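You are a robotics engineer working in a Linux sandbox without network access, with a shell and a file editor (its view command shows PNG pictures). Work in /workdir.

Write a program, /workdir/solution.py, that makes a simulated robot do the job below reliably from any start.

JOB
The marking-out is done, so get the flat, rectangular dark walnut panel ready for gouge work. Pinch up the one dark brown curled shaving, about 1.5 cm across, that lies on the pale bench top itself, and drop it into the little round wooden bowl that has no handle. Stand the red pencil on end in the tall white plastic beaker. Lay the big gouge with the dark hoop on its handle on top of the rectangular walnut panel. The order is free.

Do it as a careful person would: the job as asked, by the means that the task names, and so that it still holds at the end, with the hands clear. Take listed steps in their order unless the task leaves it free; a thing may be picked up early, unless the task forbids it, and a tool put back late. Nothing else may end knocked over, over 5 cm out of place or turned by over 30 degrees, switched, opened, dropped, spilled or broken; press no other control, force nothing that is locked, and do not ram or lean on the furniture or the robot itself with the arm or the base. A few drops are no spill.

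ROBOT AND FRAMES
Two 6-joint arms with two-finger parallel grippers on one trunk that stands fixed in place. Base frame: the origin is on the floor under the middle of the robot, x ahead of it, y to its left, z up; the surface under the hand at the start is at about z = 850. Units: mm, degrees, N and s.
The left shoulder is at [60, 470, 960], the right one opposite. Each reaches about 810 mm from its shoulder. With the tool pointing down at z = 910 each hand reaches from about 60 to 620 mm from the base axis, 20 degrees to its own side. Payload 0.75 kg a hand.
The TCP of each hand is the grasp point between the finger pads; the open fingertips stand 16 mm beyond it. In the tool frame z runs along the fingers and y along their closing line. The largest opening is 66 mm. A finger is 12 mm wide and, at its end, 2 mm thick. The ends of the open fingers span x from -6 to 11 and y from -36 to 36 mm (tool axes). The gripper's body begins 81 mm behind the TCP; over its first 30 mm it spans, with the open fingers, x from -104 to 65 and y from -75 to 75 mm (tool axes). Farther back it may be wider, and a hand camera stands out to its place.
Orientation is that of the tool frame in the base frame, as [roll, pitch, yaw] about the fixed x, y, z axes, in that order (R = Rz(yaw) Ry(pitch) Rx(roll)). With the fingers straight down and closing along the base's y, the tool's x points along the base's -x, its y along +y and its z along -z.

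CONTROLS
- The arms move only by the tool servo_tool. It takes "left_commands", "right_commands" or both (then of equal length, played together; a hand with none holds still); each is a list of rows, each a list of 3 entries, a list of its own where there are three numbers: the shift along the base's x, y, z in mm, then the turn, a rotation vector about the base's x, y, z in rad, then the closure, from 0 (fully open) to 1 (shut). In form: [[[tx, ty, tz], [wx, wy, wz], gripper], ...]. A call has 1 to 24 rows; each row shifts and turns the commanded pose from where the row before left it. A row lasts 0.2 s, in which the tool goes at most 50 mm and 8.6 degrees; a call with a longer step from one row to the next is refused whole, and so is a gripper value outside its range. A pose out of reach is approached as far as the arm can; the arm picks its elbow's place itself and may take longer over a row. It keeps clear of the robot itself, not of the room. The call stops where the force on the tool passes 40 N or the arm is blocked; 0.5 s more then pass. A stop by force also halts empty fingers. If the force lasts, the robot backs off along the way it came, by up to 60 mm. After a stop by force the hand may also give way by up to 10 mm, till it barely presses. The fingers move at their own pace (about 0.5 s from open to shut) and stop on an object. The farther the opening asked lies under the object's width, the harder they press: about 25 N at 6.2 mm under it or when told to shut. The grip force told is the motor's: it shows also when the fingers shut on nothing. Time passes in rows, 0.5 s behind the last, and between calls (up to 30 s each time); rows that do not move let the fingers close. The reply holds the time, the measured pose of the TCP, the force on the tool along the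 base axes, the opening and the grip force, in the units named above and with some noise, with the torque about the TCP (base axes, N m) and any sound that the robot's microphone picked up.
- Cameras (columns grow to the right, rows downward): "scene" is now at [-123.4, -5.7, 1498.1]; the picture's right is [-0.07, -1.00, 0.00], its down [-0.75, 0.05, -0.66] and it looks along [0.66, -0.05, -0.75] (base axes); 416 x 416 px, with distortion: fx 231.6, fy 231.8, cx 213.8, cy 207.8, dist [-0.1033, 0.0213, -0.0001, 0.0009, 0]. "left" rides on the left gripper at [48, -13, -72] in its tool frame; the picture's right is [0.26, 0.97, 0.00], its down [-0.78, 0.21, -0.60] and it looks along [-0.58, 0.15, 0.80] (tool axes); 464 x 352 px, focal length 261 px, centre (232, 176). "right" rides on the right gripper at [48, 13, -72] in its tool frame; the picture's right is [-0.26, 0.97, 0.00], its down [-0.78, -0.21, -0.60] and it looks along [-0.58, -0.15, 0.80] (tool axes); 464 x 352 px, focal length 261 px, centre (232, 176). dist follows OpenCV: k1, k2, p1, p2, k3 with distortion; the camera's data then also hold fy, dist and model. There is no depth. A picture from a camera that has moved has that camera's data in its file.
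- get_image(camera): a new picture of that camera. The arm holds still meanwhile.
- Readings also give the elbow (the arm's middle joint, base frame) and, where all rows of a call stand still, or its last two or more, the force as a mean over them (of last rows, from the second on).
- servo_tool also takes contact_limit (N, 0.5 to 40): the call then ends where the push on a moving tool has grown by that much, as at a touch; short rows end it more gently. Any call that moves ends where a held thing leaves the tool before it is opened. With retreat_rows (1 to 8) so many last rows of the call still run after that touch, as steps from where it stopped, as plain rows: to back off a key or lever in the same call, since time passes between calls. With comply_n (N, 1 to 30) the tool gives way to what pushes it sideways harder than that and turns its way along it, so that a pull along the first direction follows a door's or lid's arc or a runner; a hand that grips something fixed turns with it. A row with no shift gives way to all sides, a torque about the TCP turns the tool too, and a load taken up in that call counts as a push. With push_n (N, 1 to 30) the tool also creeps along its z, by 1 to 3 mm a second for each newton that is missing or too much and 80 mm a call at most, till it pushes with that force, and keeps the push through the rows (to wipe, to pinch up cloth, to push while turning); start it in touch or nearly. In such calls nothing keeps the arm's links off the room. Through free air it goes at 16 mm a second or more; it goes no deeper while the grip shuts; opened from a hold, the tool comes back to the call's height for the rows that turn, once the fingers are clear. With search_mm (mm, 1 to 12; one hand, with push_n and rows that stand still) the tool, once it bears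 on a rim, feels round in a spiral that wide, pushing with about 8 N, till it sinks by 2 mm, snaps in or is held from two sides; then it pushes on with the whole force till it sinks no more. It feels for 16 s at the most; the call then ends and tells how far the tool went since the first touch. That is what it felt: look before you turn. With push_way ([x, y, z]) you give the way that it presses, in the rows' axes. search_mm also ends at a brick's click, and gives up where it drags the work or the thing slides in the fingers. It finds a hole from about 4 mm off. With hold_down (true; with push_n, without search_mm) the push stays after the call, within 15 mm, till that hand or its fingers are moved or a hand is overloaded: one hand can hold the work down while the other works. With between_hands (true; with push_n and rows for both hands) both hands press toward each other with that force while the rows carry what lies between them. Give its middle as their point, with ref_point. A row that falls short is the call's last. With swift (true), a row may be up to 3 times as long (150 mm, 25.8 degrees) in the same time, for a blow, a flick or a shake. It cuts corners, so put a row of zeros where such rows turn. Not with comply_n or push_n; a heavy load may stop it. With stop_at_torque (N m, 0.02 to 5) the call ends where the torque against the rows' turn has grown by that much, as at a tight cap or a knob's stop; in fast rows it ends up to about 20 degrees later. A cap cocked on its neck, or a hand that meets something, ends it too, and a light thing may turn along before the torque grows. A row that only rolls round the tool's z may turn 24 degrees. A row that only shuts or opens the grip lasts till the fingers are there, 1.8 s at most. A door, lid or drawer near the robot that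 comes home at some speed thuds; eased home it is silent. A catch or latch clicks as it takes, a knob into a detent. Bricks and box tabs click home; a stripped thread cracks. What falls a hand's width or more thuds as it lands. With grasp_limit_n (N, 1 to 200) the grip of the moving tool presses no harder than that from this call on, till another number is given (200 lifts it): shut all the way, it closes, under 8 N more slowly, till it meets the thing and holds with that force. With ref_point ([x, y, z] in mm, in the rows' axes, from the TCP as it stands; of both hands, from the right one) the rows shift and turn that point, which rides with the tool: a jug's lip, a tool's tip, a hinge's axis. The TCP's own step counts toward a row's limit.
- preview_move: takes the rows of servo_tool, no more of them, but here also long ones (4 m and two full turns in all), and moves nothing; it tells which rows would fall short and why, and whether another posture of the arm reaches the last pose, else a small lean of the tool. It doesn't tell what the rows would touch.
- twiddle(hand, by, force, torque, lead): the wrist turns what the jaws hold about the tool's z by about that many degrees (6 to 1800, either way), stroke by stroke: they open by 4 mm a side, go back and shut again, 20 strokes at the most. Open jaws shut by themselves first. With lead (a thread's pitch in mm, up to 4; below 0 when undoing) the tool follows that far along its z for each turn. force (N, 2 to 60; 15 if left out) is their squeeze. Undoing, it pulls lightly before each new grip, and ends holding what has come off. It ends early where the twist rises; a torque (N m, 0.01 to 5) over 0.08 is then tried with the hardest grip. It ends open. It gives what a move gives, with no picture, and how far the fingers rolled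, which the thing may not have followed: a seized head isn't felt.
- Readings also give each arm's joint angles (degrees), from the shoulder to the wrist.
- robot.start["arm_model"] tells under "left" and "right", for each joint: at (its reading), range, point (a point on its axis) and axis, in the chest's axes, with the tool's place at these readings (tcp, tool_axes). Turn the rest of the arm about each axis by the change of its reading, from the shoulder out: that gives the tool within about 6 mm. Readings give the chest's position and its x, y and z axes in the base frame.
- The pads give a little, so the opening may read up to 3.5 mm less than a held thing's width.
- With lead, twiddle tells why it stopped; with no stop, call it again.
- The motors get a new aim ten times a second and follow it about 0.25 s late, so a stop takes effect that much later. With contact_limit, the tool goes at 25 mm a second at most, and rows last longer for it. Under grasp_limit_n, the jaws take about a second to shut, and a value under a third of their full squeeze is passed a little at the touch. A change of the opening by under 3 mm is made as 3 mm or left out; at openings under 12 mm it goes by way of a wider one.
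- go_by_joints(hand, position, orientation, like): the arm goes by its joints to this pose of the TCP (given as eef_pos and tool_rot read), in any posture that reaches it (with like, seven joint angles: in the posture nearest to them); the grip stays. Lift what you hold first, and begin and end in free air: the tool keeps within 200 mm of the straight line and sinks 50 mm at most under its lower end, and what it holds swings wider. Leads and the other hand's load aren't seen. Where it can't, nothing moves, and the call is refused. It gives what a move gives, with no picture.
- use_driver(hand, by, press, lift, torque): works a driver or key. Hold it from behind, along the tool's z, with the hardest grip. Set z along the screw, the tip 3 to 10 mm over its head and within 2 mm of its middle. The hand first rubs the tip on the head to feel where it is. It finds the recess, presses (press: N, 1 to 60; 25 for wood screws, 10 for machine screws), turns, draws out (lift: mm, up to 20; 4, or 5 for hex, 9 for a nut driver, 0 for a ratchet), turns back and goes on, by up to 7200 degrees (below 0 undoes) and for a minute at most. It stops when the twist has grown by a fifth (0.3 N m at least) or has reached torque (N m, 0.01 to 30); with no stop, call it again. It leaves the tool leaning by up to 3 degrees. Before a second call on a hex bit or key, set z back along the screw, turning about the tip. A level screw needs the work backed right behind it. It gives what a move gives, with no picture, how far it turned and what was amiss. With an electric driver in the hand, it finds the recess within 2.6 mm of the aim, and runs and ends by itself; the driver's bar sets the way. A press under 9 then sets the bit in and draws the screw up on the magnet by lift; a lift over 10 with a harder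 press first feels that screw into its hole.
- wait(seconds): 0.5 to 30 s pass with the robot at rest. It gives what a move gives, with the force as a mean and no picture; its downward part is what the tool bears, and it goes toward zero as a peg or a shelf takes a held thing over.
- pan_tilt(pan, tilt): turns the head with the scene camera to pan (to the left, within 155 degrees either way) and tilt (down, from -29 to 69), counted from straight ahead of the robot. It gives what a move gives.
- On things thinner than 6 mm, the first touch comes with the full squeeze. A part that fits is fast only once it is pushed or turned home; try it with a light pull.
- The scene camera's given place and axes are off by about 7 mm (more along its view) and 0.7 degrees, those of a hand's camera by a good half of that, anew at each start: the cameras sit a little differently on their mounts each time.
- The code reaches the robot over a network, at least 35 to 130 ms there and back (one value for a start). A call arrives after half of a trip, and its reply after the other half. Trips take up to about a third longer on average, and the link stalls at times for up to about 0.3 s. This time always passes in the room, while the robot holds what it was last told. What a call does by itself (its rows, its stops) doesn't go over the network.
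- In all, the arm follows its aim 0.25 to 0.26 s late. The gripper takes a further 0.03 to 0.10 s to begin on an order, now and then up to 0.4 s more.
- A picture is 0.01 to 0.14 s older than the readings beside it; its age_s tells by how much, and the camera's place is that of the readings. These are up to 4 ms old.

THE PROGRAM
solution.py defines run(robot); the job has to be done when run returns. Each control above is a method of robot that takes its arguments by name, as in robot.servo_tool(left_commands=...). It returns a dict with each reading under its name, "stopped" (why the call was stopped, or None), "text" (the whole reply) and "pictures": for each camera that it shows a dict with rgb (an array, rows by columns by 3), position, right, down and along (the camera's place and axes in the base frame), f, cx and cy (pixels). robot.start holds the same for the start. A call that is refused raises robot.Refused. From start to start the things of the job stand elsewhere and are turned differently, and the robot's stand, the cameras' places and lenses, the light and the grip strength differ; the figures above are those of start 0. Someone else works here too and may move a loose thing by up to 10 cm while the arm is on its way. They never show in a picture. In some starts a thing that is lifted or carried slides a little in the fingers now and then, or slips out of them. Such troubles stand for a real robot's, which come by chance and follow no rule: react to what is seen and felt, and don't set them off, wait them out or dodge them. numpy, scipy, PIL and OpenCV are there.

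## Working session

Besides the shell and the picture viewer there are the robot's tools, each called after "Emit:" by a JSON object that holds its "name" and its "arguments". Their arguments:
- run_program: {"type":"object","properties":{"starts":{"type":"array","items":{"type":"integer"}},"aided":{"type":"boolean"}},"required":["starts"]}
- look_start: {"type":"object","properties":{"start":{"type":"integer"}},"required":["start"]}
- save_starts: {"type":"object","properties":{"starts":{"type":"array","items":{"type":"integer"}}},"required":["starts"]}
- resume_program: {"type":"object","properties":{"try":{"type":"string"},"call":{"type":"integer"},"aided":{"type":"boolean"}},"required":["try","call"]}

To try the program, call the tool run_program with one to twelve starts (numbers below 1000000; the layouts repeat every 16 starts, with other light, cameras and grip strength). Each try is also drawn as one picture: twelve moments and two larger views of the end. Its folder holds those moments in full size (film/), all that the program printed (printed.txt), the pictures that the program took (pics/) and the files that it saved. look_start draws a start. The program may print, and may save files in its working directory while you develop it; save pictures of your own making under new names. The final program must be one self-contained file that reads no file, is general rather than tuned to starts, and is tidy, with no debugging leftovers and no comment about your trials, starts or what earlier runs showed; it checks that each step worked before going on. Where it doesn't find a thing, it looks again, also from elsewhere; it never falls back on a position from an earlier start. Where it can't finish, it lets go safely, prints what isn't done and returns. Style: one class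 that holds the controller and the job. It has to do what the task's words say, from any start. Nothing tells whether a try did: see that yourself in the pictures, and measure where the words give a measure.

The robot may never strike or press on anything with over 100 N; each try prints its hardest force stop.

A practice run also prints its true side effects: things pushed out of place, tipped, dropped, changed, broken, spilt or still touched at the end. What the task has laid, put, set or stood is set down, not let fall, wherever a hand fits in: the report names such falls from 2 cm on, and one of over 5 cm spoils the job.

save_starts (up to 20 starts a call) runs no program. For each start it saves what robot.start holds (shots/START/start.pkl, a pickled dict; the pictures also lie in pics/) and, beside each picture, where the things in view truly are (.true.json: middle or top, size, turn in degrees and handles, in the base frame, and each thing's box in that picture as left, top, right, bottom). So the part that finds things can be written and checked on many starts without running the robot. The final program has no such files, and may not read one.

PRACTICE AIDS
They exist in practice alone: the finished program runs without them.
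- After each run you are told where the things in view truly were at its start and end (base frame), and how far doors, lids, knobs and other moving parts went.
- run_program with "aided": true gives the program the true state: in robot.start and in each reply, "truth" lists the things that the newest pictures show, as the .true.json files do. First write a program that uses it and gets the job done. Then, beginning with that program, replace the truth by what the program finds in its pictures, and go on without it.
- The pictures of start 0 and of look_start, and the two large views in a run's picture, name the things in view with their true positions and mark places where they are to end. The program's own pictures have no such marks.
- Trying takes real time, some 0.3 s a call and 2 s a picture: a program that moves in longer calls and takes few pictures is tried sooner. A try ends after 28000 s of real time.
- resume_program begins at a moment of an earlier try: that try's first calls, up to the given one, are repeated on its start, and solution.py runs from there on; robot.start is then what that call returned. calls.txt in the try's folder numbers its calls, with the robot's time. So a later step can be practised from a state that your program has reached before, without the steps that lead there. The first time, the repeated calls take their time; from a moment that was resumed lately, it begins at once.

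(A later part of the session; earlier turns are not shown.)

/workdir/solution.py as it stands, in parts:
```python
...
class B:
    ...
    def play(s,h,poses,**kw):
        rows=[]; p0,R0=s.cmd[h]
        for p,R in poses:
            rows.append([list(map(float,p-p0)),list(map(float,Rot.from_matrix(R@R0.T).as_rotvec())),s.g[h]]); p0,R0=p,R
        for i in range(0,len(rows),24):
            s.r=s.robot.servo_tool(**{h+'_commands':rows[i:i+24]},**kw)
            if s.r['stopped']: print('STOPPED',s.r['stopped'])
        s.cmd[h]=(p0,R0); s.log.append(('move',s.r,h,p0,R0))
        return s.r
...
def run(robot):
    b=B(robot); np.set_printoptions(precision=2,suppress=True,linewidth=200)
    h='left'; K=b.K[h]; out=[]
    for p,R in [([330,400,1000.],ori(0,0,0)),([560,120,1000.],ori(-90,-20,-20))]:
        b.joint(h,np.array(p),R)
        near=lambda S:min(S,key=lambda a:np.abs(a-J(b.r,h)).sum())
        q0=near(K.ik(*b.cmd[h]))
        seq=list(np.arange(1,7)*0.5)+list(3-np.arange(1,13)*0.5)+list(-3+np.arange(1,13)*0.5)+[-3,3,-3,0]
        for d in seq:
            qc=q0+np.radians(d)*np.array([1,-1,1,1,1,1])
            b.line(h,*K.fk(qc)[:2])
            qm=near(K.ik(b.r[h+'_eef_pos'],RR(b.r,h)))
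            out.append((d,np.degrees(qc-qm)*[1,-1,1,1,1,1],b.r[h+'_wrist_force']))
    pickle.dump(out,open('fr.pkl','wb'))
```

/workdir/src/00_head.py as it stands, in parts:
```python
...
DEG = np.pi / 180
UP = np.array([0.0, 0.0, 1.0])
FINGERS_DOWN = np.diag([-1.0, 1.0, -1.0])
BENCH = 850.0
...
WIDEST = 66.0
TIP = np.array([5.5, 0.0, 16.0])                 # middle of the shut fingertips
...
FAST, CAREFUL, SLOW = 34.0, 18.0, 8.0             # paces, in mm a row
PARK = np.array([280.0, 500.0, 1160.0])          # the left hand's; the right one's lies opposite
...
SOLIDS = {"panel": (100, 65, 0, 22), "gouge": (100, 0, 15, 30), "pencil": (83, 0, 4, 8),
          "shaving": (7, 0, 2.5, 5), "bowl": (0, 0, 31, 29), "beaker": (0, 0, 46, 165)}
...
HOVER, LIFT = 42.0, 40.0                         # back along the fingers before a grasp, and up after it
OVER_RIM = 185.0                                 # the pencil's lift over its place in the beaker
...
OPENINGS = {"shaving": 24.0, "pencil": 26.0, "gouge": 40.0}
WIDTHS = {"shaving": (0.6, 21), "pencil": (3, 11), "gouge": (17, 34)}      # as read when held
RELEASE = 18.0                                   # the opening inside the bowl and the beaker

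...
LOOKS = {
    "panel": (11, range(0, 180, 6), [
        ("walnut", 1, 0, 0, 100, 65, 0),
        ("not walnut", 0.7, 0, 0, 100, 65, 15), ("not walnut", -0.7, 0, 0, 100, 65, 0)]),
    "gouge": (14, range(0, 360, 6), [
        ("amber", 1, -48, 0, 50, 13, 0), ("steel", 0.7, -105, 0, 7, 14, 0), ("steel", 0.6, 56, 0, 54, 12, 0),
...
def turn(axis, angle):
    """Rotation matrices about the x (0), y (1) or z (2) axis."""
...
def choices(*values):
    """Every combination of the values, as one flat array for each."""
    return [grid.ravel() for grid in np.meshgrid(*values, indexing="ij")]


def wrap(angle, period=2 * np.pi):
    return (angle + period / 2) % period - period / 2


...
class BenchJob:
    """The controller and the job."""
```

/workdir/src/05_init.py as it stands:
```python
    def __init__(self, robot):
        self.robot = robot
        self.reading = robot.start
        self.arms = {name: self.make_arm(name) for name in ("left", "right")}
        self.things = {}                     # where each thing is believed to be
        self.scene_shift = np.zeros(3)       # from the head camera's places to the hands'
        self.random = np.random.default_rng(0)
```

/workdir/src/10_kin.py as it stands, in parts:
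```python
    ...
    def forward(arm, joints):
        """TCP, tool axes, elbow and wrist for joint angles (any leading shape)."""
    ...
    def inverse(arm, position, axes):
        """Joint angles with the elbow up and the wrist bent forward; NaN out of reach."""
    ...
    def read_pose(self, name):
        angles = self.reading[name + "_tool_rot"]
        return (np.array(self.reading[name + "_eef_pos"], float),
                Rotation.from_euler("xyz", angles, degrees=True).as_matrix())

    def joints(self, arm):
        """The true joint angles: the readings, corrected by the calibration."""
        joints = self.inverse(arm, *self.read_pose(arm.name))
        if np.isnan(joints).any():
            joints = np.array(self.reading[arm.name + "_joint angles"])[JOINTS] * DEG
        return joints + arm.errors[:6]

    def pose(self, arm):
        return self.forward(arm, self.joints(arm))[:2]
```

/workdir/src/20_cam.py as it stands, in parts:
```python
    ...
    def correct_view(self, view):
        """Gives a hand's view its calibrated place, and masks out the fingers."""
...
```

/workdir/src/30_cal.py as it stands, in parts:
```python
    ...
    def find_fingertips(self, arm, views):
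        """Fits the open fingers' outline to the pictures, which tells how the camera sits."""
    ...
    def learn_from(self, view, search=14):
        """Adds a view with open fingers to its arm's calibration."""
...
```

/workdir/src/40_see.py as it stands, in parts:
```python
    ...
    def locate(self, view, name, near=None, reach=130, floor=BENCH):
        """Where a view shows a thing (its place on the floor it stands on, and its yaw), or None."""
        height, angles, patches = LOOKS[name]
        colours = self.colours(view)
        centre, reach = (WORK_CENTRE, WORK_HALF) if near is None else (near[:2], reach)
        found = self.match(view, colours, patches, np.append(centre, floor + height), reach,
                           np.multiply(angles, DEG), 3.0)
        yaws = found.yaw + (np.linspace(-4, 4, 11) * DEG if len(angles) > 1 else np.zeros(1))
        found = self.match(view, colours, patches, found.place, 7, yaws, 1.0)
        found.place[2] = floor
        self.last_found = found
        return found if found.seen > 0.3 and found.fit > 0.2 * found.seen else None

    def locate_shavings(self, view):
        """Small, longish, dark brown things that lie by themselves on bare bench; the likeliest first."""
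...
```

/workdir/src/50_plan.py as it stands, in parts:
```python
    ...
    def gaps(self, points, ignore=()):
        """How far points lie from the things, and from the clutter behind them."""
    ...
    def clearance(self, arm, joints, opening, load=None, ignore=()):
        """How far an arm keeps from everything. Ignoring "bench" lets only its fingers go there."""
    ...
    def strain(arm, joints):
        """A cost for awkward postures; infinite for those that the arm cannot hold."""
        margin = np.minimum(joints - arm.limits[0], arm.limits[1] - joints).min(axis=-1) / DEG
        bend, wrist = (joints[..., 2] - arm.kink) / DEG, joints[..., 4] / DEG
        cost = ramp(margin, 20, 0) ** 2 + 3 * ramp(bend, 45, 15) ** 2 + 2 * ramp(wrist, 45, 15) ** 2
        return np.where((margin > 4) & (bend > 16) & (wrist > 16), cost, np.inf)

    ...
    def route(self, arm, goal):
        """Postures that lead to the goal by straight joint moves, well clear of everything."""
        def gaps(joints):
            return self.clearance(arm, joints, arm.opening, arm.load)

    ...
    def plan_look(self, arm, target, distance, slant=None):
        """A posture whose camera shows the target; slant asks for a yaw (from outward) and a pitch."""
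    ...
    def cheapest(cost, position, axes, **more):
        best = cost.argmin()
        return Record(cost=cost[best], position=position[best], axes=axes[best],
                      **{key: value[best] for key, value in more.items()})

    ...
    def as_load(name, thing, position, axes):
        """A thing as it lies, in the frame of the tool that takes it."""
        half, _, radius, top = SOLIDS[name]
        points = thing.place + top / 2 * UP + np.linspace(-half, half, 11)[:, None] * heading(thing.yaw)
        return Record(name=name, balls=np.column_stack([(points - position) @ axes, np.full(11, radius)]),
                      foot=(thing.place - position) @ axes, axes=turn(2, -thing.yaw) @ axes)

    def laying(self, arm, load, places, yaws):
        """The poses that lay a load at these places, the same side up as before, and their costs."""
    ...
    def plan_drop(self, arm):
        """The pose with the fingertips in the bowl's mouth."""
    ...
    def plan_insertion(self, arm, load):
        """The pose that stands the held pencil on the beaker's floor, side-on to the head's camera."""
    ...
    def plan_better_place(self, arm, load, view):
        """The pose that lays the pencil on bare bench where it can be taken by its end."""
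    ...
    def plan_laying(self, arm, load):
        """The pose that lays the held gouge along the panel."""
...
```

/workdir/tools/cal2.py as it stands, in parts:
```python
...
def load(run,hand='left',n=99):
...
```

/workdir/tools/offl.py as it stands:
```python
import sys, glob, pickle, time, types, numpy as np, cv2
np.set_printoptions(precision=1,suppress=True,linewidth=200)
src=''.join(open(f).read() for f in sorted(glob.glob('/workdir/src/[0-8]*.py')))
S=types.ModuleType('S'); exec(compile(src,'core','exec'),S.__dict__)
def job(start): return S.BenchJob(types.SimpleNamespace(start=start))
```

```bash
cd /workdir; cat > src/60_move.py <<'EOF'
    # ------------------------------------------------------------------ moving

    def send(self, arm, rows, **limits):
        """Plays rows of shifts and turns. A stop ends the present attempt."""
        for first in range(0, len(rows), 24):
            commands = [[list(shift), list(spin), arm.closure] for shift, spin in rows[first:first + 24]]
            self.reading = self.robot.servo_tool(**{arm.name + "_commands": commands}, **limits)
            arm.opening = self.reading[arm.name + "_width"]
            if self.reading["stopped"]:
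                arm.command = self.read_pose(arm.name)
                raise RuntimeError("the %s arm was stopped: %s" % (arm.name, self.reading["stopped"]))

    def grip(self, arm, opening, force=200):
        arm.closure = 1 - opening / WIDEST
        self.send(arm, [((0, 0, 0), (0, 0, 0))] * 2, grasp_limit_n=force)

    def command(self, arm, postures):
        """Commands each posture in turn, leading every joint by its lag in the way that it moves."""
        rows, last = [], self.joints(arm)
        for posture in postures:
            moving = abs(posture - last) > 0.04 * DEG
            arm.rising, last = np.where(moving, posture > last, arm.rising), np.where(moving, posture, last)
            aim = posture + np.where(arm.rising, arm.lags[1], arm.lags[0])
            position, axes = self.forward(arm, aim - arm.errors[:6])[:2]
            shift, spin = position - arm.command[0], Rotation.from_matrix(axes @ arm.command[1].T).as_rotvec()
            count = int(max(np.linalg.norm(shift) / 49, np.linalg.norm(spin) / (8.4 * DEG))) + 1
            rows += [((shift / count).tolist(), (spin / count).tolist())] * count
            arm.command = position, axes
        self.send(arm, rows)
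        return aim - self.joints(arm)

    def glide(self, arm, path, pace):
        """Follows a path of postures through free air with a soft start and end, and learns the lags."""
        if np.isnan(path).any():
            raise RuntimeError("the way leads out of the %s arm's reach" % arm.name)
        position, axes = self.forward(arm, path)[:2]
        spin = Rotation.from_matrix(axes[1:] @ np.swapaxes(axes[:-1], 1, 2)).magnitude()
        spin = np.maximum(spin, 0.7 * abs(np.diff(path, axis=0)).max(axis=1))
        steps = np.maximum(np.linalg.norm(np.diff(position, axis=0), axis=1), 5 * spin / DEG) / pace
        along = np.append(0, np.cumsum(steps + 1e-6))
        calls = int(along[-1] / 14) + 1
        share = np.linspace(0, 1, int(1.5 * along[-1] / calls) + 3)[1:]
        for call in range(calls):
            due = (call + share ** 2 * (3 - 2 * share)) / calls * along[-1]
            lags = self.command(arm, np.column_stack([np.interp(due, along, q) for q in path.T]))
            arm.lags[arm.rising.astype(int), range(6)] = np.clip(lags, -3 * DEG, 3 * DEG)

    def shift(self, arm, position, axes, pace=CAREFUL, within=None):
        """Moves the tool in a straight line; with within, until its fingertips are that near."""
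        for _ in range(5):
            here, turned = self.pose(arm)
            if within and np.linalg.norm(position - here + (axes - turned) @ TIP) < within:
                return
            share = np.linspace(0, 1, 30)[:, None]
            spins = Rotation.from_rotvec(share * Rotation.from_matrix(axes @ turned.T).as_rotvec())
            self.glide(arm, self.inverse(arm, here + share * (position - here), spins.as_matrix() @ turned), pace)
            if not within:
                return

    def travel(self, arm, goal, pace=FAST):
        """Takes an arm to a posture, with the other arm out of its way."""
        for other in self.arms.values():
            if other is not arm:
                self.park(other)
        self.follow_route(arm, goal, pace)

    def follow_route(self, arm, goal, pace=FAST):
        for posture in self.route(arm, goal):
            self.glide(arm, np.linspace(self.joints(arm), posture, 30), pace)

    @staticmethod
    def parking_place(arm):
        return PARK * [1, np.sign(arm.shoulder[1]), 1]

    def park(self, arm):
        if np.linalg.norm(self.pose(arm)[0] - self.parking_place(arm)) > 40:
            self.follow_route(arm, self.inverse(arm, self.parking_place(arm), FINGERS_DOWN))

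    def touch_down(self, arm, position, axes, above=6.0, beyond=6.0):
        """Lowers the tool in small steps from above a pose until it meets something; tells if it did."""
        self.shift(arm, position + (above + 5) * UP, axes, SLOW, within=1.0)
        self.shift(arm, position + above * UP, axes, SLOW)
        lags = [self.pose(arm)[0][2] - position[2] - above]
        for height in np.arange(above, -beyond, -STEP) - STEP:
            self.command(arm, [self.inverse(arm, position + height * UP, axes)])
            lags.append(self.pose(arm)[0][2] - position[2] - height)
            self.dbg("  step %.1f lag %.1f F %s xy %s" % (height, lags[-1], self.reading[arm.name + "_wrist_force"], (self.pose(arm)[0]-position)[:2].round(1)))
            if lags[-1] - min(lags[-3:]) > TOUCH_LAG:
                return True
        return False

EOF
cat > src/70_world.py <<'EOF'
    # ------------------------------------------------------------------ keeping track of things

    @staticmethod
    def apart(name, one, other):
        """How far a thing's ends lie from where they lay."""
        spin = wrap(one.yaw - other.yaw, 2 * np.pi if name == "gouge" else np.pi)
        return np.linalg.norm((one.place - other.place)[:2]) + abs(spin) * SOLIDS[name][0] / 2

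    def survey(self, names=None):
        """Looks from the head for things that have moved; gives the names of those it sees."""
        view, seen = self.scene_view(), []
        for name in names or LOOKS:
            old, last = self.things.get(name), self.from_head.get(name)
            found = last and self.locate(view, name, last.place, 25, last.place[2])
            if not found or found.fit < 0.7 * last.fit or self.apart(name, found, last) > 6:
                found = self.locate(view, name, old and old.place, 160) or self.locate(view, name)
            if not found or found.seen < 0.7:
                continue
            seen.append(name)
            self.dbg("  head %s %s %.0f fit %.2f seen %.2f" % (name, found.place, found.yaw / DEG, found.fit, found.seen))
            if old and last and self.apart(name, found, last) < 6:
                if old.by_hand:
                    self.offsets[name] = (old.place - last.place) * [1, 1, 0]
                    self.scene_shift = np.median(list(self.offsets.values()), axis=0)
                continue
            self.from_head[name] = found
            self.things[name] = Record(place=found.place + self.offsets.get(name, self.scene_shift),
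                                       yaw=found.yaw, by_hand=False)
        for name, thing in self.things.items():
            if not thing.by_hand and name not in self.offsets:
                thing.place = self.from_head[name].place + self.scene_shift
        return seen

    def sight(self, arm, name, reach=130):
        """Takes a picture from the hand and notes where it shows a thing; tells whether it does."""
        view, old = self.hand_view(arm), self.things.get(name)
        if name == "shaving":
            near = [s for s in self.locate_shavings(view) if not old or self.apart(name, s, old) < reach]
            found = near[0] if near else None
        else:
            found = self.locate(view, name, old and old.place, reach, old.place[2] if old else BENCH)
        self.dbg("  hand %s %s" % (name, found))
        if found:
            self.things[name] = Record(place=found.place, yaw=found.yaw, by_hand=True)
        return bool(found)

    def look_at(self, arm, target, distance=LOOK_DISTANCE, slant=None):
        """Points the hand's camera at a place, if the arm can."""
        posture = self.plan_look(arm, target, distance, slant)
        if posture is not None:
            self.travel(arm, posture)
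        return posture is not None

    def calibrate(self, arm):
        """Learns an arm's errors from views of the bench from several sides."""
        if arm.tips is not None:
            return
        target = np.array([400, 0.8 * arm.shoulder[1], BENCH])
        spots = target + np.column_stack([*choices([0, -40, 40], np.arange(-350, 351, 50)), np.zeros(45)])
        target = spots[np.argmax(np.minimum(self.gaps(spots), 110) - 0.15 * np.linalg.norm(spots - target, axis=1))]
        views = []
        for slant in ((0, 15), (70, 15), (0, -20), (-70, 15)):
            if self.look_at(arm, target, slant=slant):
                views.append(self.hand_view(arm))
        if len(views) < 3:
            raise RuntimeError("the %s arm finds no room to calibrate itself" % arm.name)
        self.find_fingertips(arm, views)
        for view in views:
            self.correct_view(view)
            self.learn_from(view, search=30)
        self.dbg("  cal %s target %s ties %d errors %s" % (arm.name, target, len(arm.ties), np.r_[arm.errors[:6] / DEG, arm.errors[6:9]]))

    def nearest_arm(self, place):
        return min(self.arms.values(), key=lambda arm: np.linalg.norm(place - arm.shoulder))

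    def search(self, name):
        """Goes over the bench with the hands' cameras, first round the bowl, until one shows the thing."""
        self.things.pop(name, None)
        self.from_head.pop(name, None)
        first = self.things["bowl"].place - [70, 0, 0] if "bowl" in self.things else np.array([400, 0, BENCH])
        x, y = choices([330, 500], np.arange(-420, 421, 140))
        spots = sorted(np.column_stack([x, y, 0 * x + BENCH]), key=lambda spot: np.linalg.norm(spot - first))
        for slant in ((0, 15), (60, 15)):
            for spot in [first] + spots:
                arm = self.nearest_arm(spot)
                self.calibrate(arm)
                if self.look_at(arm, spot, slant=slant) and self.sight(arm, name):
                    return
        raise RuntimeError("the %s is not to be found" % name)

    def measure(self, arm, name):
        """Finds a thing exactly with this hand's camera, looking for it afresh where it has gone."""
        self.calibrate(arm)
        for attempt in range(4):
            if name in self.things:
                top = self.things[name].place + SOLIDS[name][3] * UP
                if self.look_at(arm, top) and self.sight(arm, name):
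                    return
            self.park(arm)
            if name == "shaving" or attempt > 0 or not self.survey([name]):
                self.search(name)
        raise RuntimeError("the %s hand cannot see the %s" % (arm.name, name))

EOF
cat > src/80_job.py <<'EOF'
    # ------------------------------------------------------------------ handling things

    def best_arm(self, name, plan):
        """The arm that can best take a thing, and what that costs."""
        if name not in self.things:
            self.search(name)
        costs = {key: plan(arm, self.things[name]).cost for key, arm in self.arms.items()}
        return self.arms[min(costs, key=costs.get)], min(costs.values())

    def holds(self, arm):
        low, high = WIDTHS[arm.load.name]
        return arm.closure == 1 and low < arm.opening < high

    def check_hold(self, arm):
        if not self.holds(arm):
            raise RuntimeError("the %s is not in the fingers (opening %.1f)" % (arm.load.name, arm.opening))

    def pick(self, arm, name, plan):
        """Hovers over a thing until it is seen to lie still there, then takes it and lifts it."""
        for _ in range(4):
            planned = self.things[name]
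            grasp = plan(arm, planned)
            if np.isinf(grasp.cost):
                raise RuntimeError("the %s hand cannot take the %s" % (arm.name, name))
            self.travel(arm, self.inverse(arm, grasp.position - HOVER * grasp.axes[:, 2], grasp.axes))
            if self.sight(arm, name, reach=15) and self.apart(name, self.things[name], planned) < 12:
                break
            self.measure(arm, name)
        else:
            raise RuntimeError("the %s is never where it was seen" % name)
        thing = self.things[name]
        spin = turn(2, wrap(thing.yaw - planned.yaw, np.pi))
        position, axes = thing.place + spin @ (grasp.position - planned.place), spin @ grasp.axes
        self.grip(arm, OPENINGS[name])
        self.touch_down(arm, position, axes)
        self.grip(arm, 0, SQUEEZE[name])
        self.dbg("  gripped %s width %.1f force %s" % (name, arm.opening, self.reading[arm.name + "_finger_force"]))
        arm.load = self.as_load(name, thing, *self.pose(arm))
        self.check_hold(arm)
        self.shift(arm, position + LIFT * UP, axes, SLOW)
        self.check_hold(arm)

    def carry(self, arm, position, axes):
        """Takes the load to a pose: straight, and so no higher than need be, where the way is clear."""
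        path = self.straight_path(arm, position, axes)
        if np.isfinite(self.strain(arm, path)).all() and self.clearance(arm, path, arm.opening, arm.load).min() > 8:
            self.glide(arm, path, CAREFUL)
        else:
            self.travel(arm, path[-1], CAREFUL)
        self.check_hold(arm)

    def let_go(self, arm, opening, way):
        """Opens the fingers a little, draws back along way, and opens them fully."""
        self.grip(arm, opening)
        arm.load = None
        position, axes = self.pose(arm)
        self.shift(arm, position + way, axes, SLOW)
        self.grip(arm, WIDEST)

    def lay_down(self, arm, plan):
        """Lowers the load from above its planned place until it rests there."""
        name = arm.load.name
        self.touch_down(arm, plan.position, plan.axes, above=12, beyond=10)
        self.check_hold(arm)
        self.things[name] = Record(place=plan.place, yaw=plan.yaw, by_hand=True)
        self.from_head.pop(name, None)
        self.let_go(arm, OPENINGS[name], -HOVER * plan.axes[:, 2])

    def recover(self):
        """After a failed attempt: sets any load back on the bench and takes the hands away."""
        for arm in self.arms.values():
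            position, axes = self.pose(arm)
            if self.clearance(arm, self.joints(arm), arm.opening) < 15:
                self.shift(arm, position + 25 * UP, axes, SLOW)
            if arm.load and self.holds(arm):
                thing = self.things[arm.load.name]
                plan = self.cheapest(*self.laying(arm, arm.load, thing.place[None], np.array([thing.yaw])))
                self.carry(arm, plan.position + LIFT * UP, plan.axes)
                self.lay_down(arm, Record(**vars(plan), place=thing.place, yaw=thing.yaw))
            arm.load = None
            self.grip(arm, WIDEST)
            self.park(arm)

    # ------------------------------------------------------------------ the job

    def bin_shaving(self):
        arm, _ = self.best_arm("shaving", self.plan_shaving_grasp)
        self.measure(arm, "bowl")
        self.survey()
        self.measure(arm, "shaving")
        self.pick(arm, "shaving", self.plan_shaving_grasp)
        for _ in range(4):
            planned, drop = self.things["bowl"], self.plan_drop(arm)
            if np.isinf(drop.cost):
                break
            self.carry(arm, drop.position + 2 * LIFT * UP, drop.axes)
            if self.sight(arm, "bowl") and self.apart("bowl", self.things["bowl"], planned) < 12:
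                self.shift(arm, drop.position + self.things["bowl"].place - planned.place + 20 * UP, drop.axes, within=1.5)
                self.shift(arm, drop.position + self.things["bowl"].place - planned.place, drop.axes, SLOW)
                self.check_hold(arm)
                self.let_go(arm, RELEASE, LIFT * UP)
                del self.things["shaving"]
                self.hand_view(arm)
                self.measure(arm, "bowl")
                return
            self.measure(arm, "bowl")
        raise RuntimeError("the bowl cannot be reached")

    def move_pencil(self):
        """Turns and shifts the pencil on the bench, to where its end can be taken."""
        arm, _ = self.best_arm("pencil", self.plan_middle_grasp)
        self.park(arm)
        view = self.scene_view()
        self.measure(arm, "pencil")
        self.pick(arm, "pencil", self.plan_middle_grasp)
        plan = self.plan_better_place(arm, arm.load, view)
        if np.isinf(plan.cost):
            raise RuntimeError("there is no better place for the pencil")
        self.carry(arm, plan.position + LIFT * UP, plan.axes)
        self.lay_down(arm, plan)

    def stand_pencil(self):
        if self.best_arm("pencil", self.plan_pencil_grasp)[1] > 6:
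            self.move_pencil()
        arm, _ = self.best_arm("pencil", self.plan_pencil_grasp)
        self.measure(arm, "beaker")
        self.measure(arm, "pencil")
        self.survey()
        self.pick(arm, "pencil", self.plan_pencil_grasp)
        for _ in range(4):
            planned, plan = self.things["beaker"], self.plan_insertion(arm, arm.load)
            if np.isinf(plan.cost):
                break
            self.carry(arm, plan.position + OVER_RIM * UP, plan.axes)
            self.survey(["beaker"])
            self.hand_view(arm)
            if self.things["beaker"] is planned:
                self.shift(arm, plan.position + OVER_RIM * UP, plan.axes, within=2)
                self.shift(arm, plan.position + 30 * UP, plan.axes)
                self.touch_down(arm, plan.position, plan.axes, above=12, beyond=4)
                self.check_hold(arm)
                self.scene_view()
                self.let_go(arm, RELEASE, LIFT * UP - 15 * plan.axes[:, 2])
                del self.things["pencil"]
                self.measure(arm, "beaker")
                return
        raise RuntimeError("the beaker cannot be reached")

    def lay_gouge(self):
        arm, _ = self.best_arm("gouge", self.plan_gouge_grasp)
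        self.measure(arm, "panel")
        self.measure(arm, "gouge")
        self.survey(["panel", "gouge", "bowl", "beaker"])
        self.pick(arm, "gouge", self.plan_gouge_grasp)
        plan = self.plan_laying(arm, arm.load)
        if np.isinf(plan.cost):
            raise RuntimeError("the panel cannot be reached")
        self.carry(arm, plan.position + 18 * UP, plan.axes)
        self.survey(["panel"])
        self.hand_view(arm)
        self.lay_down(arm, plan)
        self.measure(arm, "gouge")

    def set_up(self):
        for arm in self.arms.values():
            self.reading = self.robot.go_by_joints(
                hand=arm.name, position=self.parking_place(arm).tolist(), orientation=[180, 0, 180],
                like=self.reading[arm.name + "_joint angles"])
            arm.command = self.parking_place(arm), FINGERS_DOWN
            self.dbg("  parked %s %s" % (self.read_pose(arm.name)[0], self.reading["text"][:200]))
        self.reading = self.robot.pan_tilt(pan=0, tilt=48)
        self.survey()

    def run(self):
        self.set_up()
        for step in (self.bin_shaving, self.stand_pencil, self.lay_gouge):
            for _ in range(2):
                try:
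                    self.dbg(step.__name__)
                    step()
                    break
                except RuntimeError as trouble:
                    print(trouble)
                    self.recover()
        for arm in self.arms.values():
            self.park(arm)
EOF
cat > src/90_tail.py <<'EOF'


def run(robot):
    BenchJob(robot).run()
EOF
cat > tools/dev_tail.py <<'EOF'


import pickle, time, traceback
np.set_printoptions(precision=1, suppress=True, linewidth=220)
class Spy:
    def __init__(s, robot): s.r = robot; s.n = 0; s.truth = {}; s.pics = 0; s.calls = []
    def __getattr__(s, k):
        a = getattr(s.r, k)
        if k in ("start", "Refused"): return a
        def f(**kw):
            r = a(**kw); s.n += 1
            if k == "get_image": s.pics += 1
            else: s.calls.append((s.n, k, kw, {q: v for q, v in r.items() if q not in ("pictures", "truth")}))
            if r.get("stopped"): print("   STOP", r["text"][:700])
            for t in r.get("truth") or []: s.truth[t["name"]] = t
            return r
        return f
TRUE = {'panel': 'walnut panel', 'gouge': 'hooped carving gouge', 'pencil': 'pencil', 'bowl': 'small wooden bowl', 'beaker': 'white plastic beaker', 'shaving': 'curled shaving'}
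class Dev(BenchJob):
    saved = []
    def dbg(s, text): print("[%d p%d t%.0f]" % (s.robot.n, s.robot.pics, s.reading["time_s"]), text)
    def keep(s, v):
        d = dict(vars(v)); a = d.pop("arm"); d["rgb"] = d["rgb"].astype(np.uint8); d["hand"] = a and a.name
        d["things"] = {k: dict(vars(t)) for k, t in s.things.items()}; d["truth"] = dict(s.robot.truth); d["n"] = s.robot.n; d["pic"] = s.robot.pics
        d["arms"] = {k: dict(errors=a.errors.copy(), pose=s.pose(a), opening=a.opening, load=a.load and dict(vars(a.load)), cal=a.tips is not None) for k, a in s.arms.items()}
        d["shift"] = s.scene_shift.copy(); d["offsets"] = dict(s.offsets)
        s.saved.append(d); return v
    def hand_view(s, arm): return s.keep(super().hand_view(arm))
    def scene_view(s): return s.keep(super().scene_view())
    def sight(s, arm, name, *a, **k):
        r = super().sight(arm, name, *a, **k); t = s.robot.truth.get(TRUE[name])
        if r and t: print("      vs truth", name, s.things[name].place[:2] - t["centre"][:2], "%.1f" % (wrap(s.things[name].yaw - t["yaw"] * DEG, np.pi) / DEG))
        return r
def run(robot):
    job = Dev(Spy(robot))
    try: job.run()
    except Exception: traceback.print_exc(file=__import__("sys").stdout)
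    finally:
        print("calls", job.robot.n, "pics", job.robot.pics, "time", job.reading["time_s"], "cpu %.0f" % time.process_time())
        pickle.dump(dict(views=job.saved, start=robot.start, calls=job.robot.calls), open("log.pkl", "wb"))
EOF
cat > tools/build.sh <<'EOF'
#!/bin/bash
cd /workdir
if [ "$1" = final ]; then cat src/*.py | grep -v 'self\.dbg(' > solution.py; else cat src/[0-8]*.py tools/dev_tail.py > solution.py; fi
python -m py_compile solution.py && wc -l solution.py
EOF
chmod +x tools/build.sh
python - <<'EOF'
def sub(f,a,b,n=1):
    s=open(f).read(); assert a in s,(f,a); open(f,'w').write(s.replace(a,b) if n==0 else s.replace(a,b,n))
sub('src/05_init.py','''        self.scene_shift = np.zeros(3)       # from the head camera's places to the hands'
''','''        self.from_head = {}                  # where the head's camera last showed it
        self.offsets = {}                    # from there to where the hands find it
        self.scene_shift = np.zeros(3)       # the usual such offset
''')
sub('src/00_head.py','RELEASE = 18.0','SQUEEZE = {"shaving": 10, "pencil": 200, "gouge": 200}                     # N\nSTEP, TOUCH_LAG = 1.5, 1.8                       # of a touch-down, and the growth in lag that ends it\nLOOK_DISTANCE = 230.0\nRELEASE = 18.0')
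sub('src/60_move.py','''    def shift(self, arm, position, axes, pace=CAREFUL, within=None):
        """Moves the tool in a straight line; with within, until its fingertips are that near."""
        for _ in range(5):
            here, turned = self.pose(arm)
            if within and np.linalg.norm(position - here + (axes - turned) @ TIP) < within:
                return
            share = np.linspace(0, 1, 30)[:, None]
            spins = Rotation.from_rotvec(share * Rotation.from_matrix(axes @ turned.T).as_rotvec())
            self.glide(arm, self.inverse(arm, here + share * (position - here), spins.as_matrix() @ turned), pace)
            if not within:
                return
''','''    def straight_path(self, arm, position, axes):
        here, turned = self.pose(arm)
        share = np.linspace(0, 1, 40)[:, None]
        spins = Rotation.from_rotvec(share * Rotation.from_matrix(axes @ turned.T).as_rotvec())
        return self.inverse(arm, here + share * (position - here), spins.as_matrix() @ turned)

    def shift(self, arm, position, axes, pace=CAREFUL, within=np.inf):
        """Moves the tool in a straight line, and corrects it until the fingertips are within so much."""
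        for _ in range(5):
            self.glide(arm, self.straight_path(arm, position, axes), pace)
            here, turned = self.pose(arm)
            self.dbg("  shift miss %s" % (position - here + (axes - turned) @ TIP))
            if np.linalg.norm(position - here + (axes - turned) @ TIP) < within:
                return
''')
sub('src/40_see.py',"        self.last_found = found\n","        self.dbg_found = found\n")
sub('tools/t_scene.py','last_found','dbg_found',0)
sub('tools/offl.py','def job(start)','S.BenchJob.dbg=lambda s,t:None\ndef job(start)')
sub('tools/build.sh',"self\\.dbg(","self\\.dbg")
EOF
tools/build.sh
```

```text
1182 solution.py
```

Emit:
{"name": "run_program", "arguments": {"starts": [4], "aided": true}}

```text
start 4: the program ran to its end; ended at 314 s after 157 calls; force stops 0; side effects: none; picture: runs/009_start4/film.png
truly, at the start (base frame, mm): small wooden bowl middle [548.0, 317.0, 864.0], turned 45.0 degrees; pencil middle [347.0, -69.0, 854.0], turned 3.0 degrees; white plastic beaker middle [495.0, -273.0, 933.0], turned 151.0 degrees; hooped carving gouge middle [553.0, 107.0, 863.0], turned 86.0 degrees; walnut panel middle [367.0, 134.0, 861.0], turned -1.0 degrees
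truly, at the end (base frame, mm): small wooden bowl middle [548.0, 317.0, 864.0], turned 45.0 degrees; white plastic beaker middle [495.0, -273.0, 933.0], turned 151.0 degrees; hooped carving gouge middle [467.0, 110.0, 887.0], turned 37.0 degrees; walnut panel middle [367.0, 134.0, 861.0], turned -1.0 degrees
truly, parts that move: sliding clamp jaw slides from -88 (shut) to 85 (open) mm: -0.5 at the start, -0.5 to -0.5 on the way, -0.5 at the end; vice handle turns from 0 (shut) to 6300 (open) degrees: 3734 at the start, 3734 to 3734 on the way, 3734 at the end; clamp release lever turns from 0 (shut) to 18 (open) degrees: -0 at the start, -0 to -0 on the way, -0 at the end; vice jaw slides from 0 (shut) to 70 (open) mm: 41.5 at the start, 41.5 to 41.5 on the way, 41.5 at the end
aker [ 486. -251.  850.] 0 fit 0.39 seen 1.00
[127 p30 t253]   hand gouge namespace(fit=np.float32(0.60260755), place=array([554.,  97., 850.]), yaw=np.float64(1.4940018397071462), seen=np.float32(0.68097097))
      vs truth gouge [  1. -10.] -0.4
[129 p30 t257]   shift miss [ 1.1 -0.9  3.3]
[130 p30 t258]   shift miss [-1.4  0.7  2.5]
[131 p30 t259]   shift miss [ 1.3 -0.1  5.5]
[132 p30 t260]   shift miss [ 1.8 -1.7  6.2]
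[133 p30 t262]   shift miss [-1.6 -1.   0.8]
[134 p30 t263]   shift miss [-1.5 -1.3 -2.1]
[135 p30 t264]   step 4.5 lag 0.9 F [5.5, -2.9, 5.4] xy [-0.8 -1.5]
[136 p30 t264]   step 3.0 lag -0.7 F [-12.6, 6.9, 0.7] xy [-0.2 -0.4]
[137 p30 t265]   step 1.5 lag -1.2 F [-4.0, 2.0, 3.6] xy [0.2 0.1]
[138 p30 t266]   step 0.0 lag -0.1 F [12.5, -10.3, 11.6] xy [ 0.8 -0.3]
[139 p30 t266]   step -1.5 lag 1.3 F [21.2, -17.2, -0.4] xy [ 0.7 -0.3]
[140 p30 t268]   gripped gouge width 27.0 force 22.2
[141 p30 t270]   shift miss [3.1 1.  9.2]
   STOP time_s: 276.9
left_eef_pos: [435.9, 123.7, 908.4]
left_tool_rot: [-167.4, -14.3, -149.6]
left_wrist_force: [-1.1, 0.3, -1.1]
left_wrist_torque: [0.01, -0.15, 0.03]
left_width: 0.0
left_finger_force: 16.9
left_joint angles: [35.7, 30.0, 0.0, 77.9, 19.6, 67.2, 60.8]
left_elbow: [223.8, 352.1, 1190.1]
right_eef_pos: [284.8, -509.7, 1163.3]
right_tool_rot: [-176.6, 3.0, -175.6]
right_wrist_force: [3.8, 0.0, 5.6]
right_wrist_torque: [0.03, 0.39, 0.02]
right_width: 65.6
right_finger_force: 0.1
right_joint angles: [-7.7, -23.7, 0.0, 93.5, -2.8, 106.6, -12.9]
right_elbow: [-6.0, -461.0, 1259.0]
left joints allow a turn about the tool's z of: [230.0, -110.0]
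chest position: [-0.1, -0.0, 960.1]
chest 
the left arm was stopped: stopped in row 7 (left hand): the held thing left the tool; the commanded pose is now the measured one
[147 p30 t286] lay_gouge
[150 p31 t292]   hand panel namespace(fit=np.float32(0.7496301), place=array([374., 132., 850.]), yaw=np.float64(-0.013962634015954633), seen=np.float32(0.9011334))
      vs truth panel [ 7. -2.] 0.2
[152 p32 t297]   hand gouge namespace(fit=np.float32(0.5127411), place=array([453.,  96., 850.]), yaw=np.float64(0.6422811647339133), seen=np.float32(0.96585387))
      vs truth gouge [-14. -14.] -0.2
[153 p33 t297]   head panel [361. 145. 850.] -2 fit 0.75 seen 1.00
[153 p33 t297]   head bowl [534. 321. 850.] 0 fit 0.50 seen 1.00
[153 p33 t297]   head beaker [ 485. -251.  850.] 0 fit 0.39 seen 1.00
the left hand cannot take the gouge
calls 157 pics 33 time 313.6 cpu 40
```

```bash
cd /workdir; cut -c1-190 runs/009_start4/printed.txt | grep -v '^right_\|^left_\|^chest' | sed 's/np.float..//g; s/namespace//' | head -150
```

```text
[1 p0 t2]   parked [ 283.4  500.  1156.1] time_s: 2.1
[2 p0 t3]   parked [ 286.2 -499.6 1155.3] time_s: 3.0

[4 p1 t4]   head panel [362. 146. 850.] 0 fit 0.87 seen 1.00
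[4 p1 t4]   head pencil [355. -54. 850.] 3 fit 0.70 seen 1.00
[4 p1 t4]   head bowl [536. 321. 850.] 0 fit 0.51 seen 1.00
[4 p1 t4]   head beaker [ 487. -249.  850.] 0 fit 0.49 seen 1.00
[4 p1 t4] bin_shaving
[12 p5 t26]   cal left target [400. 376. 850.] ties 6 errors [ 0.   0.6 -0.7  2.2 -1.  -3.8 -0.5 -2.1 -1.4]
[14 p6 t31]   hand shaving (place=array([558.8, 212. , 850. ]), yaw=(-3.050297957338141), fit=(0.5104498374462128), dbg=((0.5104498374462128), np.float
      vs truth shaving [ 92.8 -13. ] -33.8
[16 p7 t37]   hand bowl (fit=(0.8220301), place=array([552., 309., 850.]), yaw=(0.0), seen=(1.0))
      vs truth bowl [ 4. -8.] -45.0
[17 p8 t37]   head panel [362. 146. 850.] 0 fit 0.87 seen 1.00
[17 p8 t37]   head pencil [355. -54. 850.] 3 fit 0.71 seen 1.00
[17 p8 t37]   head bowl [536. 321. 850.] 0 fit 0.39 seen 1.00
[17 p8 t37]   head beaker [ 487. -249.  850.] 0 fit 0.47 seen 1.00
[19 p9 t44]   hand shaving (place=array([470. , 218.7, 850. ]), yaw=(-2.4717135007629825), fit=(0.5827799658320818), dbg=((0.6303285622596742), np.floa
      vs truth shaving [ 4.  -6.3] -0.6
[23 p10 t57]   hand shaving (place=array([469.3, 219. , 850. ]), yaw=(-2.459066776936422), fit=(0.6799175190925597), dbg=((0.6799175190925597), np.floa
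      vs truth shaving [ 3.3 -6. ] 0.1
[25 p10 t61]   shift miss [-1.3 -1.4  0. ]
[26 p10 t62]   shift miss [ 0.  -1.7  1.2]
[27 p10 t63]   shift miss [0.6 1.7 0. ]
[28 p10 t64]   shift miss [-0.7  0.1 -0.2]
[29 p10 t65]   shift miss [-0.3 -1.2 -2. ]
[30 p10 t66]   step 4.5 lag -1.1 F [2.5, -1.2, 5.4] xy [-0.4 -1.3]
[31 p10 t66]   step 3.0 lag 0.2 F [9.1, -6.3, -3.9] xy [ 0.1 -0.4]
[32 p10 t67]   step 1.5 lag -0.7 F [0.9, -1.2, 4.2] xy [0.6 0.8]
[33 p10 t68]   step 0.0 lag -0.6 F [-0.5, 2.4, 8.0] xy [0.7 0.6]
[34 p10 t69]   step -1.5 lag 0.6 F [6.7, -3.9, -3.7] xy [ 0.1 -0.5]
[35 p10 t70]   step -3.0 lag 2.2 F [15.5, -9.9, -2.3] xy [ 0.2 -0.7]
[36 p10 t72]   gripped shaving width 3.2 force 11.3
[37 p10 t74]   shift miss [-1.4  0.5 -1.3]
[40 p11 t83]   hand bowl (fit=(0.7647404), place=array([552., 309., 850.]), yaw=(0.0), seen=(0.9174314))
      vs truth bowl [ 4. -8.] -45.0
[41 p11 t85]   shift miss [-0.4  0.3  1.5]
[42 p11 t86]   shift miss [0.7 0.5 4.2]
[43 p11 t87]   shift miss [-1.1  0.7 -1.7]
[44 p11 t88]   shift miss [-0.1  1.7 -3. ]
[45 p11 t89]   shift miss [ 1.3  0.9 -0.5]
[46 p11 t91]   shift miss [-0.4 -0.3 -1.3]
[48 p11 t94]   shift miss [-0.2 -1.1  2.1]
[53 p13 t103]   hand bowl (fit=(0.8704639), place=array([553., 309., 850.]), yaw=(0.0), seen=(1.0))
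      vs truth bowl [ 5. -8.] -45.0
[53 p13 t103] stand_pencil
[63 p17 t127]   cal right target [ 400. -376.  850.] ties 6 errors [ 0.  -0.1 -0.   2.7  3.2  6.4  4.9  7.5 -0.1]
[65 p18 t131]   hand beaker (fit=(0.67556685), place=array([ 484., -264.,  850.]), yaw=(0.0), seen=(1.0))
      vs truth beaker [-11.   9.] 29.0
[67 p19 t135]   hand pencil (fit=(0.9105637), place=array([335., -62., 850.]), yaw=(0.05235987755982989), seen=(1.0))
      vs truth pencil [-12.   7.] 0.0
[68 p20 t135]   head panel [362. 146. 850.] 0 fit 0.86 seen 1.00
[68 p20 t135]   head pencil [355. -54. 850.] 3 fit 0.72 seen 1.00
[68 p20 t135]   head bowl [536. 321. 850.] 0 fit 0.48 seen 1.00
[72 p21 t154]   hand pencil (fit=(0.39751697), place=array([336., -62., 850.]), yaw=(0.06632251157578453), seen=(0.43190986))
      vs truth pencil [-11.   7.] 0.8
[74 p21 t158]   shift miss [-2.9  4.2  1.4]
[75 p21 t159]   shift miss [-0.  -3.7 -1.9]
[76 p21 t160]   shift miss [2.4 0.9 0.5]
[77 p21 t161]   shift miss [0.5 0.8 1.6]
[78 p21 t162]   shift miss [-1.1  0.9  0.6]
[79 p21 t163]   shift miss [-0.6  0.6 -0.8]
[80 p21 t164]   step 4.5 lag 0.6 F [0.2, -0.1, 4.7] xy [0.2 0.8]
[81 p21 t165]   step 3.0 lag 0.6 F [0.2, 0.3, 5.1] xy [-0.2  0.8]
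[82 p21 t166]   step 1.5 lag 0.8 F [0.0, 1.8, 6.0] xy [-0.6  1.3]
[83 p21 t166]   step 0.0 lag 1.2 F [-1.1, 2.0, 6.0] xy [-0.5  1.4]
[84 p21 t167]   step -1.5 lag 2.6 F [-1.5, -0.7, 8.0] xy [-0.5  1.4]
[85 p21 t168]   gripped pencil width 6.5 force 22.6
[86 p21 t171]   shift miss [-0.4 -0.7 -0.3]
[91 p22 t188]   head beaker [ 486. -249.  850.] 0 fit 0.45 seen 1.00
[93 p23 t189]   shift miss [ 0.5  0.8 -0.2]
[94 p23 t192]   shift miss [-1.5 -2.7 -2.4]
[95 p23 t194]   shift miss [ 1.7 -0.4  0.2]
[96 p23 t195]   shift miss [0.6 1.4 2.9]
[97 p23 t196]   shift miss [ 0.5  0.6 -0.9]
[98 p23 t196]   shift miss [-0.8  0.5 -1.5]
[99 p23 t198]   shift miss [-0.4  0.6  0.3]
[100 p23 t198]   shift miss [-0.1 -0.1  1.8]
[101 p23 t199]   step 10.5 lag -1.1 F [1.1, 0.0, 6.9] xy [-0.2 -0.2]
[102 p23 t200]   step 9.0 lag -0.7 F [1.4, 0.1, 7.5] xy [-0.6 -0.1]
[103 p23 t201]   step 7.5 lag -0.7 F [-15.7, -3.1, -1.8] xy [0.8 0.1]
[104 p23 t202]   step 6.0 lag -0.6 F [18.5, 4.4, 1.3] xy [-0.1 -0.1]
[105 p23 t202]   step 4.5 lag -2.5 F [-11.6, -1.9, -1.1] xy [ 0.1 -0.7]
[106 p23 t203]   step 3.0 lag -1.1 F [11.6, 3.0, -0.6] xy [ 0.1 -0.2]
[107 p23 t204]   step 1.5 lag 0.6 F [13.4, 3.5, -1.4] xy [ 0.  -0.2]
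[110 p24 t208]   shift miss [ 1.1 -1.6 -1.7]
[114 p25 t215]   hand beaker (fit=(0.6261575), place=array([ 482., -264.,  850.]), yaw=(0.0), seen=(1.0))
      vs truth beaker [-13.   9.] 29.0
[114 p25 t215] lay_gouge
[118 p26 t229]   hand gouge (fit=(0.20199421), place=array([625.,  65., 850.]), yaw=(5.8224183846530835), seen=(0.3309967))
      vs truth gouge [ 72. -42.] 67.6
[120 p27 t234]   hand panel (fit=(0.83102626), place=array([375., 129., 850.]), yaw=(3.078760800517997), seen=(0.9047436))
      vs truth panel [ 8. -5.] -2.6
[123 p28 t244]   hand gouge (fit=(0.7539684), place=array([555.,  96., 850.]), yaw=(1.4940018397071462), seen=(0.9249976))
      vs truth gouge [  2. -11.] -0.4
[124 p29 t244]   head panel [362. 146. 850.] -1 fit 0.86 seen 1.00
[124 p29 t244]   head bowl [533. 321. 850.] 0 fit 0.56 seen 1.00
[124 p29 t244]   head beaker [ 486. -251.  850.] 0 fit 0.39 seen 1.00
[127 p30 t253]   hand gouge (fit=(0.60260755), place=array([554.,  97., 850.]), yaw=(1.4940018397071462), seen=(0.68097097))
      vs truth gouge [  1. -10.] -0.4
[129 p30 t257]   shift miss [ 1.1 -0.9  3.3]
[130 p30 t258]   shift miss [-1.4  0.7  2.5]
[131 p30 t259]   shift miss [ 1.3 -0.1  5.5]
[132 p30 t260]   shift miss [ 1.8 -1.7  6.2]
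[133 p30 t262]   shift miss [-1.6 -1.   0.8]
[134 p30 t263]   shift miss [-1.5 -1.3 -2.1]
[135 p30 t264]   step 4.5 lag 0.9 F [5.5, -2.9, 5.4] xy [-0.8 -1.5]
[136 p30 t264]   step 3.0 lag -0.7 F [-12.6, 6.9, 0.7] xy [-0.2 -0.4]
[137 p30 t265]   step 1.5 lag -1.2 F [-4.0, 2.0, 3.6] xy [0.2 0.1]
[138 p30 t266]   step 0.0 lag -0.1 F [12.5, -10.3, 11.6] xy [ 0.8 -0.3]
[139 p30 t266]   step -1.5 lag 1.3 F [21.2, -17.2, -0.4] xy [ 0.7 -0.3]
[140 p30 t268]   gripped gouge width 27.0 force 22.2
[141 p30 t270]   shift miss [3.1 1.  9.2]
   STOP time_s: 276.9
left joints allow a turn about the tool's z of: [230.0, -110.0]
the left arm was stopped: stopped in row 7 (left hand): the held thing left the tool; the commanded pose is now the measured one
[147 p30 t286] lay_gouge
[150 p31 t292]   hand panel (fit=(0.7496301), place=array([374., 132., 850.]), yaw=(-0.013962634015954633), seen=(0.9011334))
      vs truth panel [ 7. -2.] 0.2
[152 p32 t297]   hand gouge (fit=(0.5127411), place=array([453.,  96., 850.]), yaw=(0.6422811647339133), seen=(0.96585387))
      vs truth gouge [-14. -14.] -0.2
[153 p33 t297]   head panel [361. 145. 850.] -2 fit 0.75 seen 1.00
[153 p33 t297]   head bowl [534. 321. 850.] 0 fit 0.50 seen 1.00
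[153 p33 t297]   head beaker [ 485. -251.  850.] 0 fit 0.39 seen 1.00
the left hand cannot take the gouge
calls 157 pics 33 time 313.6 cpu 40
```

View /workdir/runs/009_start4/film.png

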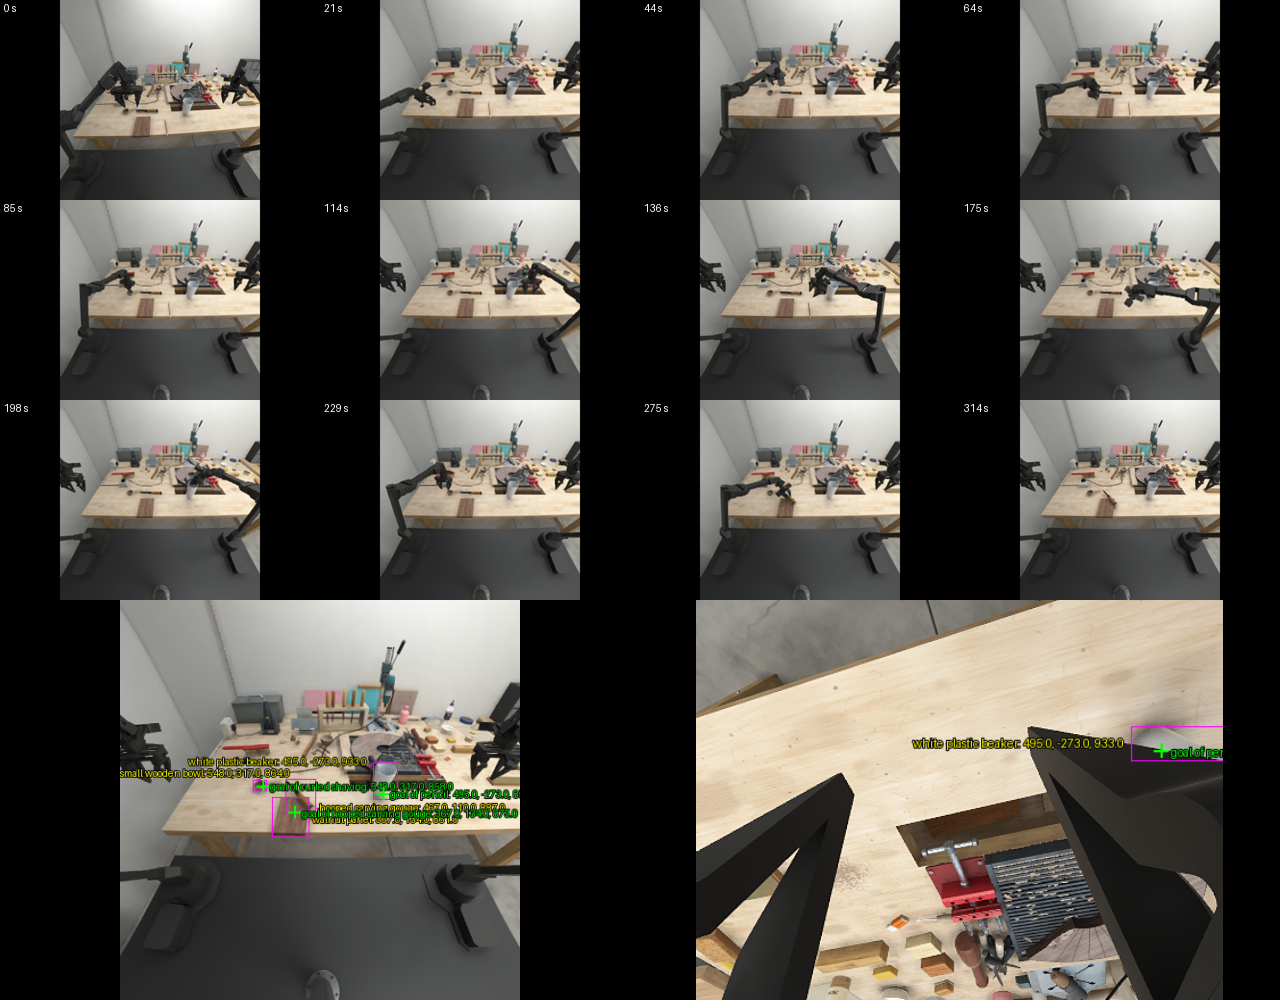

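```bash
cd /workdir; ls runs/009_start4/pics | grep png | tr '\n' ' '; cat > tools/pv.py <<'EOF'
import sys, pickle, cv2, numpy as np
# pv.py run scale cols pic numbers...  -> viz/m.png
run,sc,cols=sys.argv[1],float(sys.argv[2]),int(sys.argv[3])
ims=[]
for a in sys.argv[4:]:
    r,_,k=a.rpartition(':'); L=pickle.load(open(f'runs/{r or run}/log.pkl','rb'))
    v=[v for v in L['views'] if v['pic']==int(k)][0]
    im=cv2.resize(v['rgb'][...,::-1],None,fx=sc,fy=sc,interpolation=cv2.INTER_CUBIC if sc>=1 else cv2.INTER_AREA).copy()
    cv2.putText(im,a,(3,14),0,0.5,(0,255,0),1); ims.append(im)
H=max(i.shape[0] for i in ims); W=max(i.shape[1] for i in ims)
G=np.zeros((-(-len(ims)//cols)*H,cols*W,3),np.uint8)
for k,i in enumerate(ims): G[k//cols*H:k//cols*H+i.shape[0],k%cols*W:k%cols*W+i.shape[1]]=i
cv2.imwrite('viz/m.png',G)
EOF
python tools/pv.py 009_start4 0.9 3 6 10 11 13 21 23 25 30 32
```

```text
000_left.png 000_right.png 000_scene.png 004_scene.png 007_left.png 009_left.png 012_left.png 014_left.png 017_left.png 020_left.png 021_scene.png 024_left.png 029_left.png 050_left.png 062_left.png 066_left.png 072_right.png 074_right.png 077_right.png 079_right.png 082_right.png 084_right.png 085_scene.png 091_right.png 113_scene.png 114_right.png 131_scene.png 138_right.png 143_left.png 145_left.png 149_left.png 150_scene.png 153_left.png 179_left.png 181_left.png 182_scene.png 
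```

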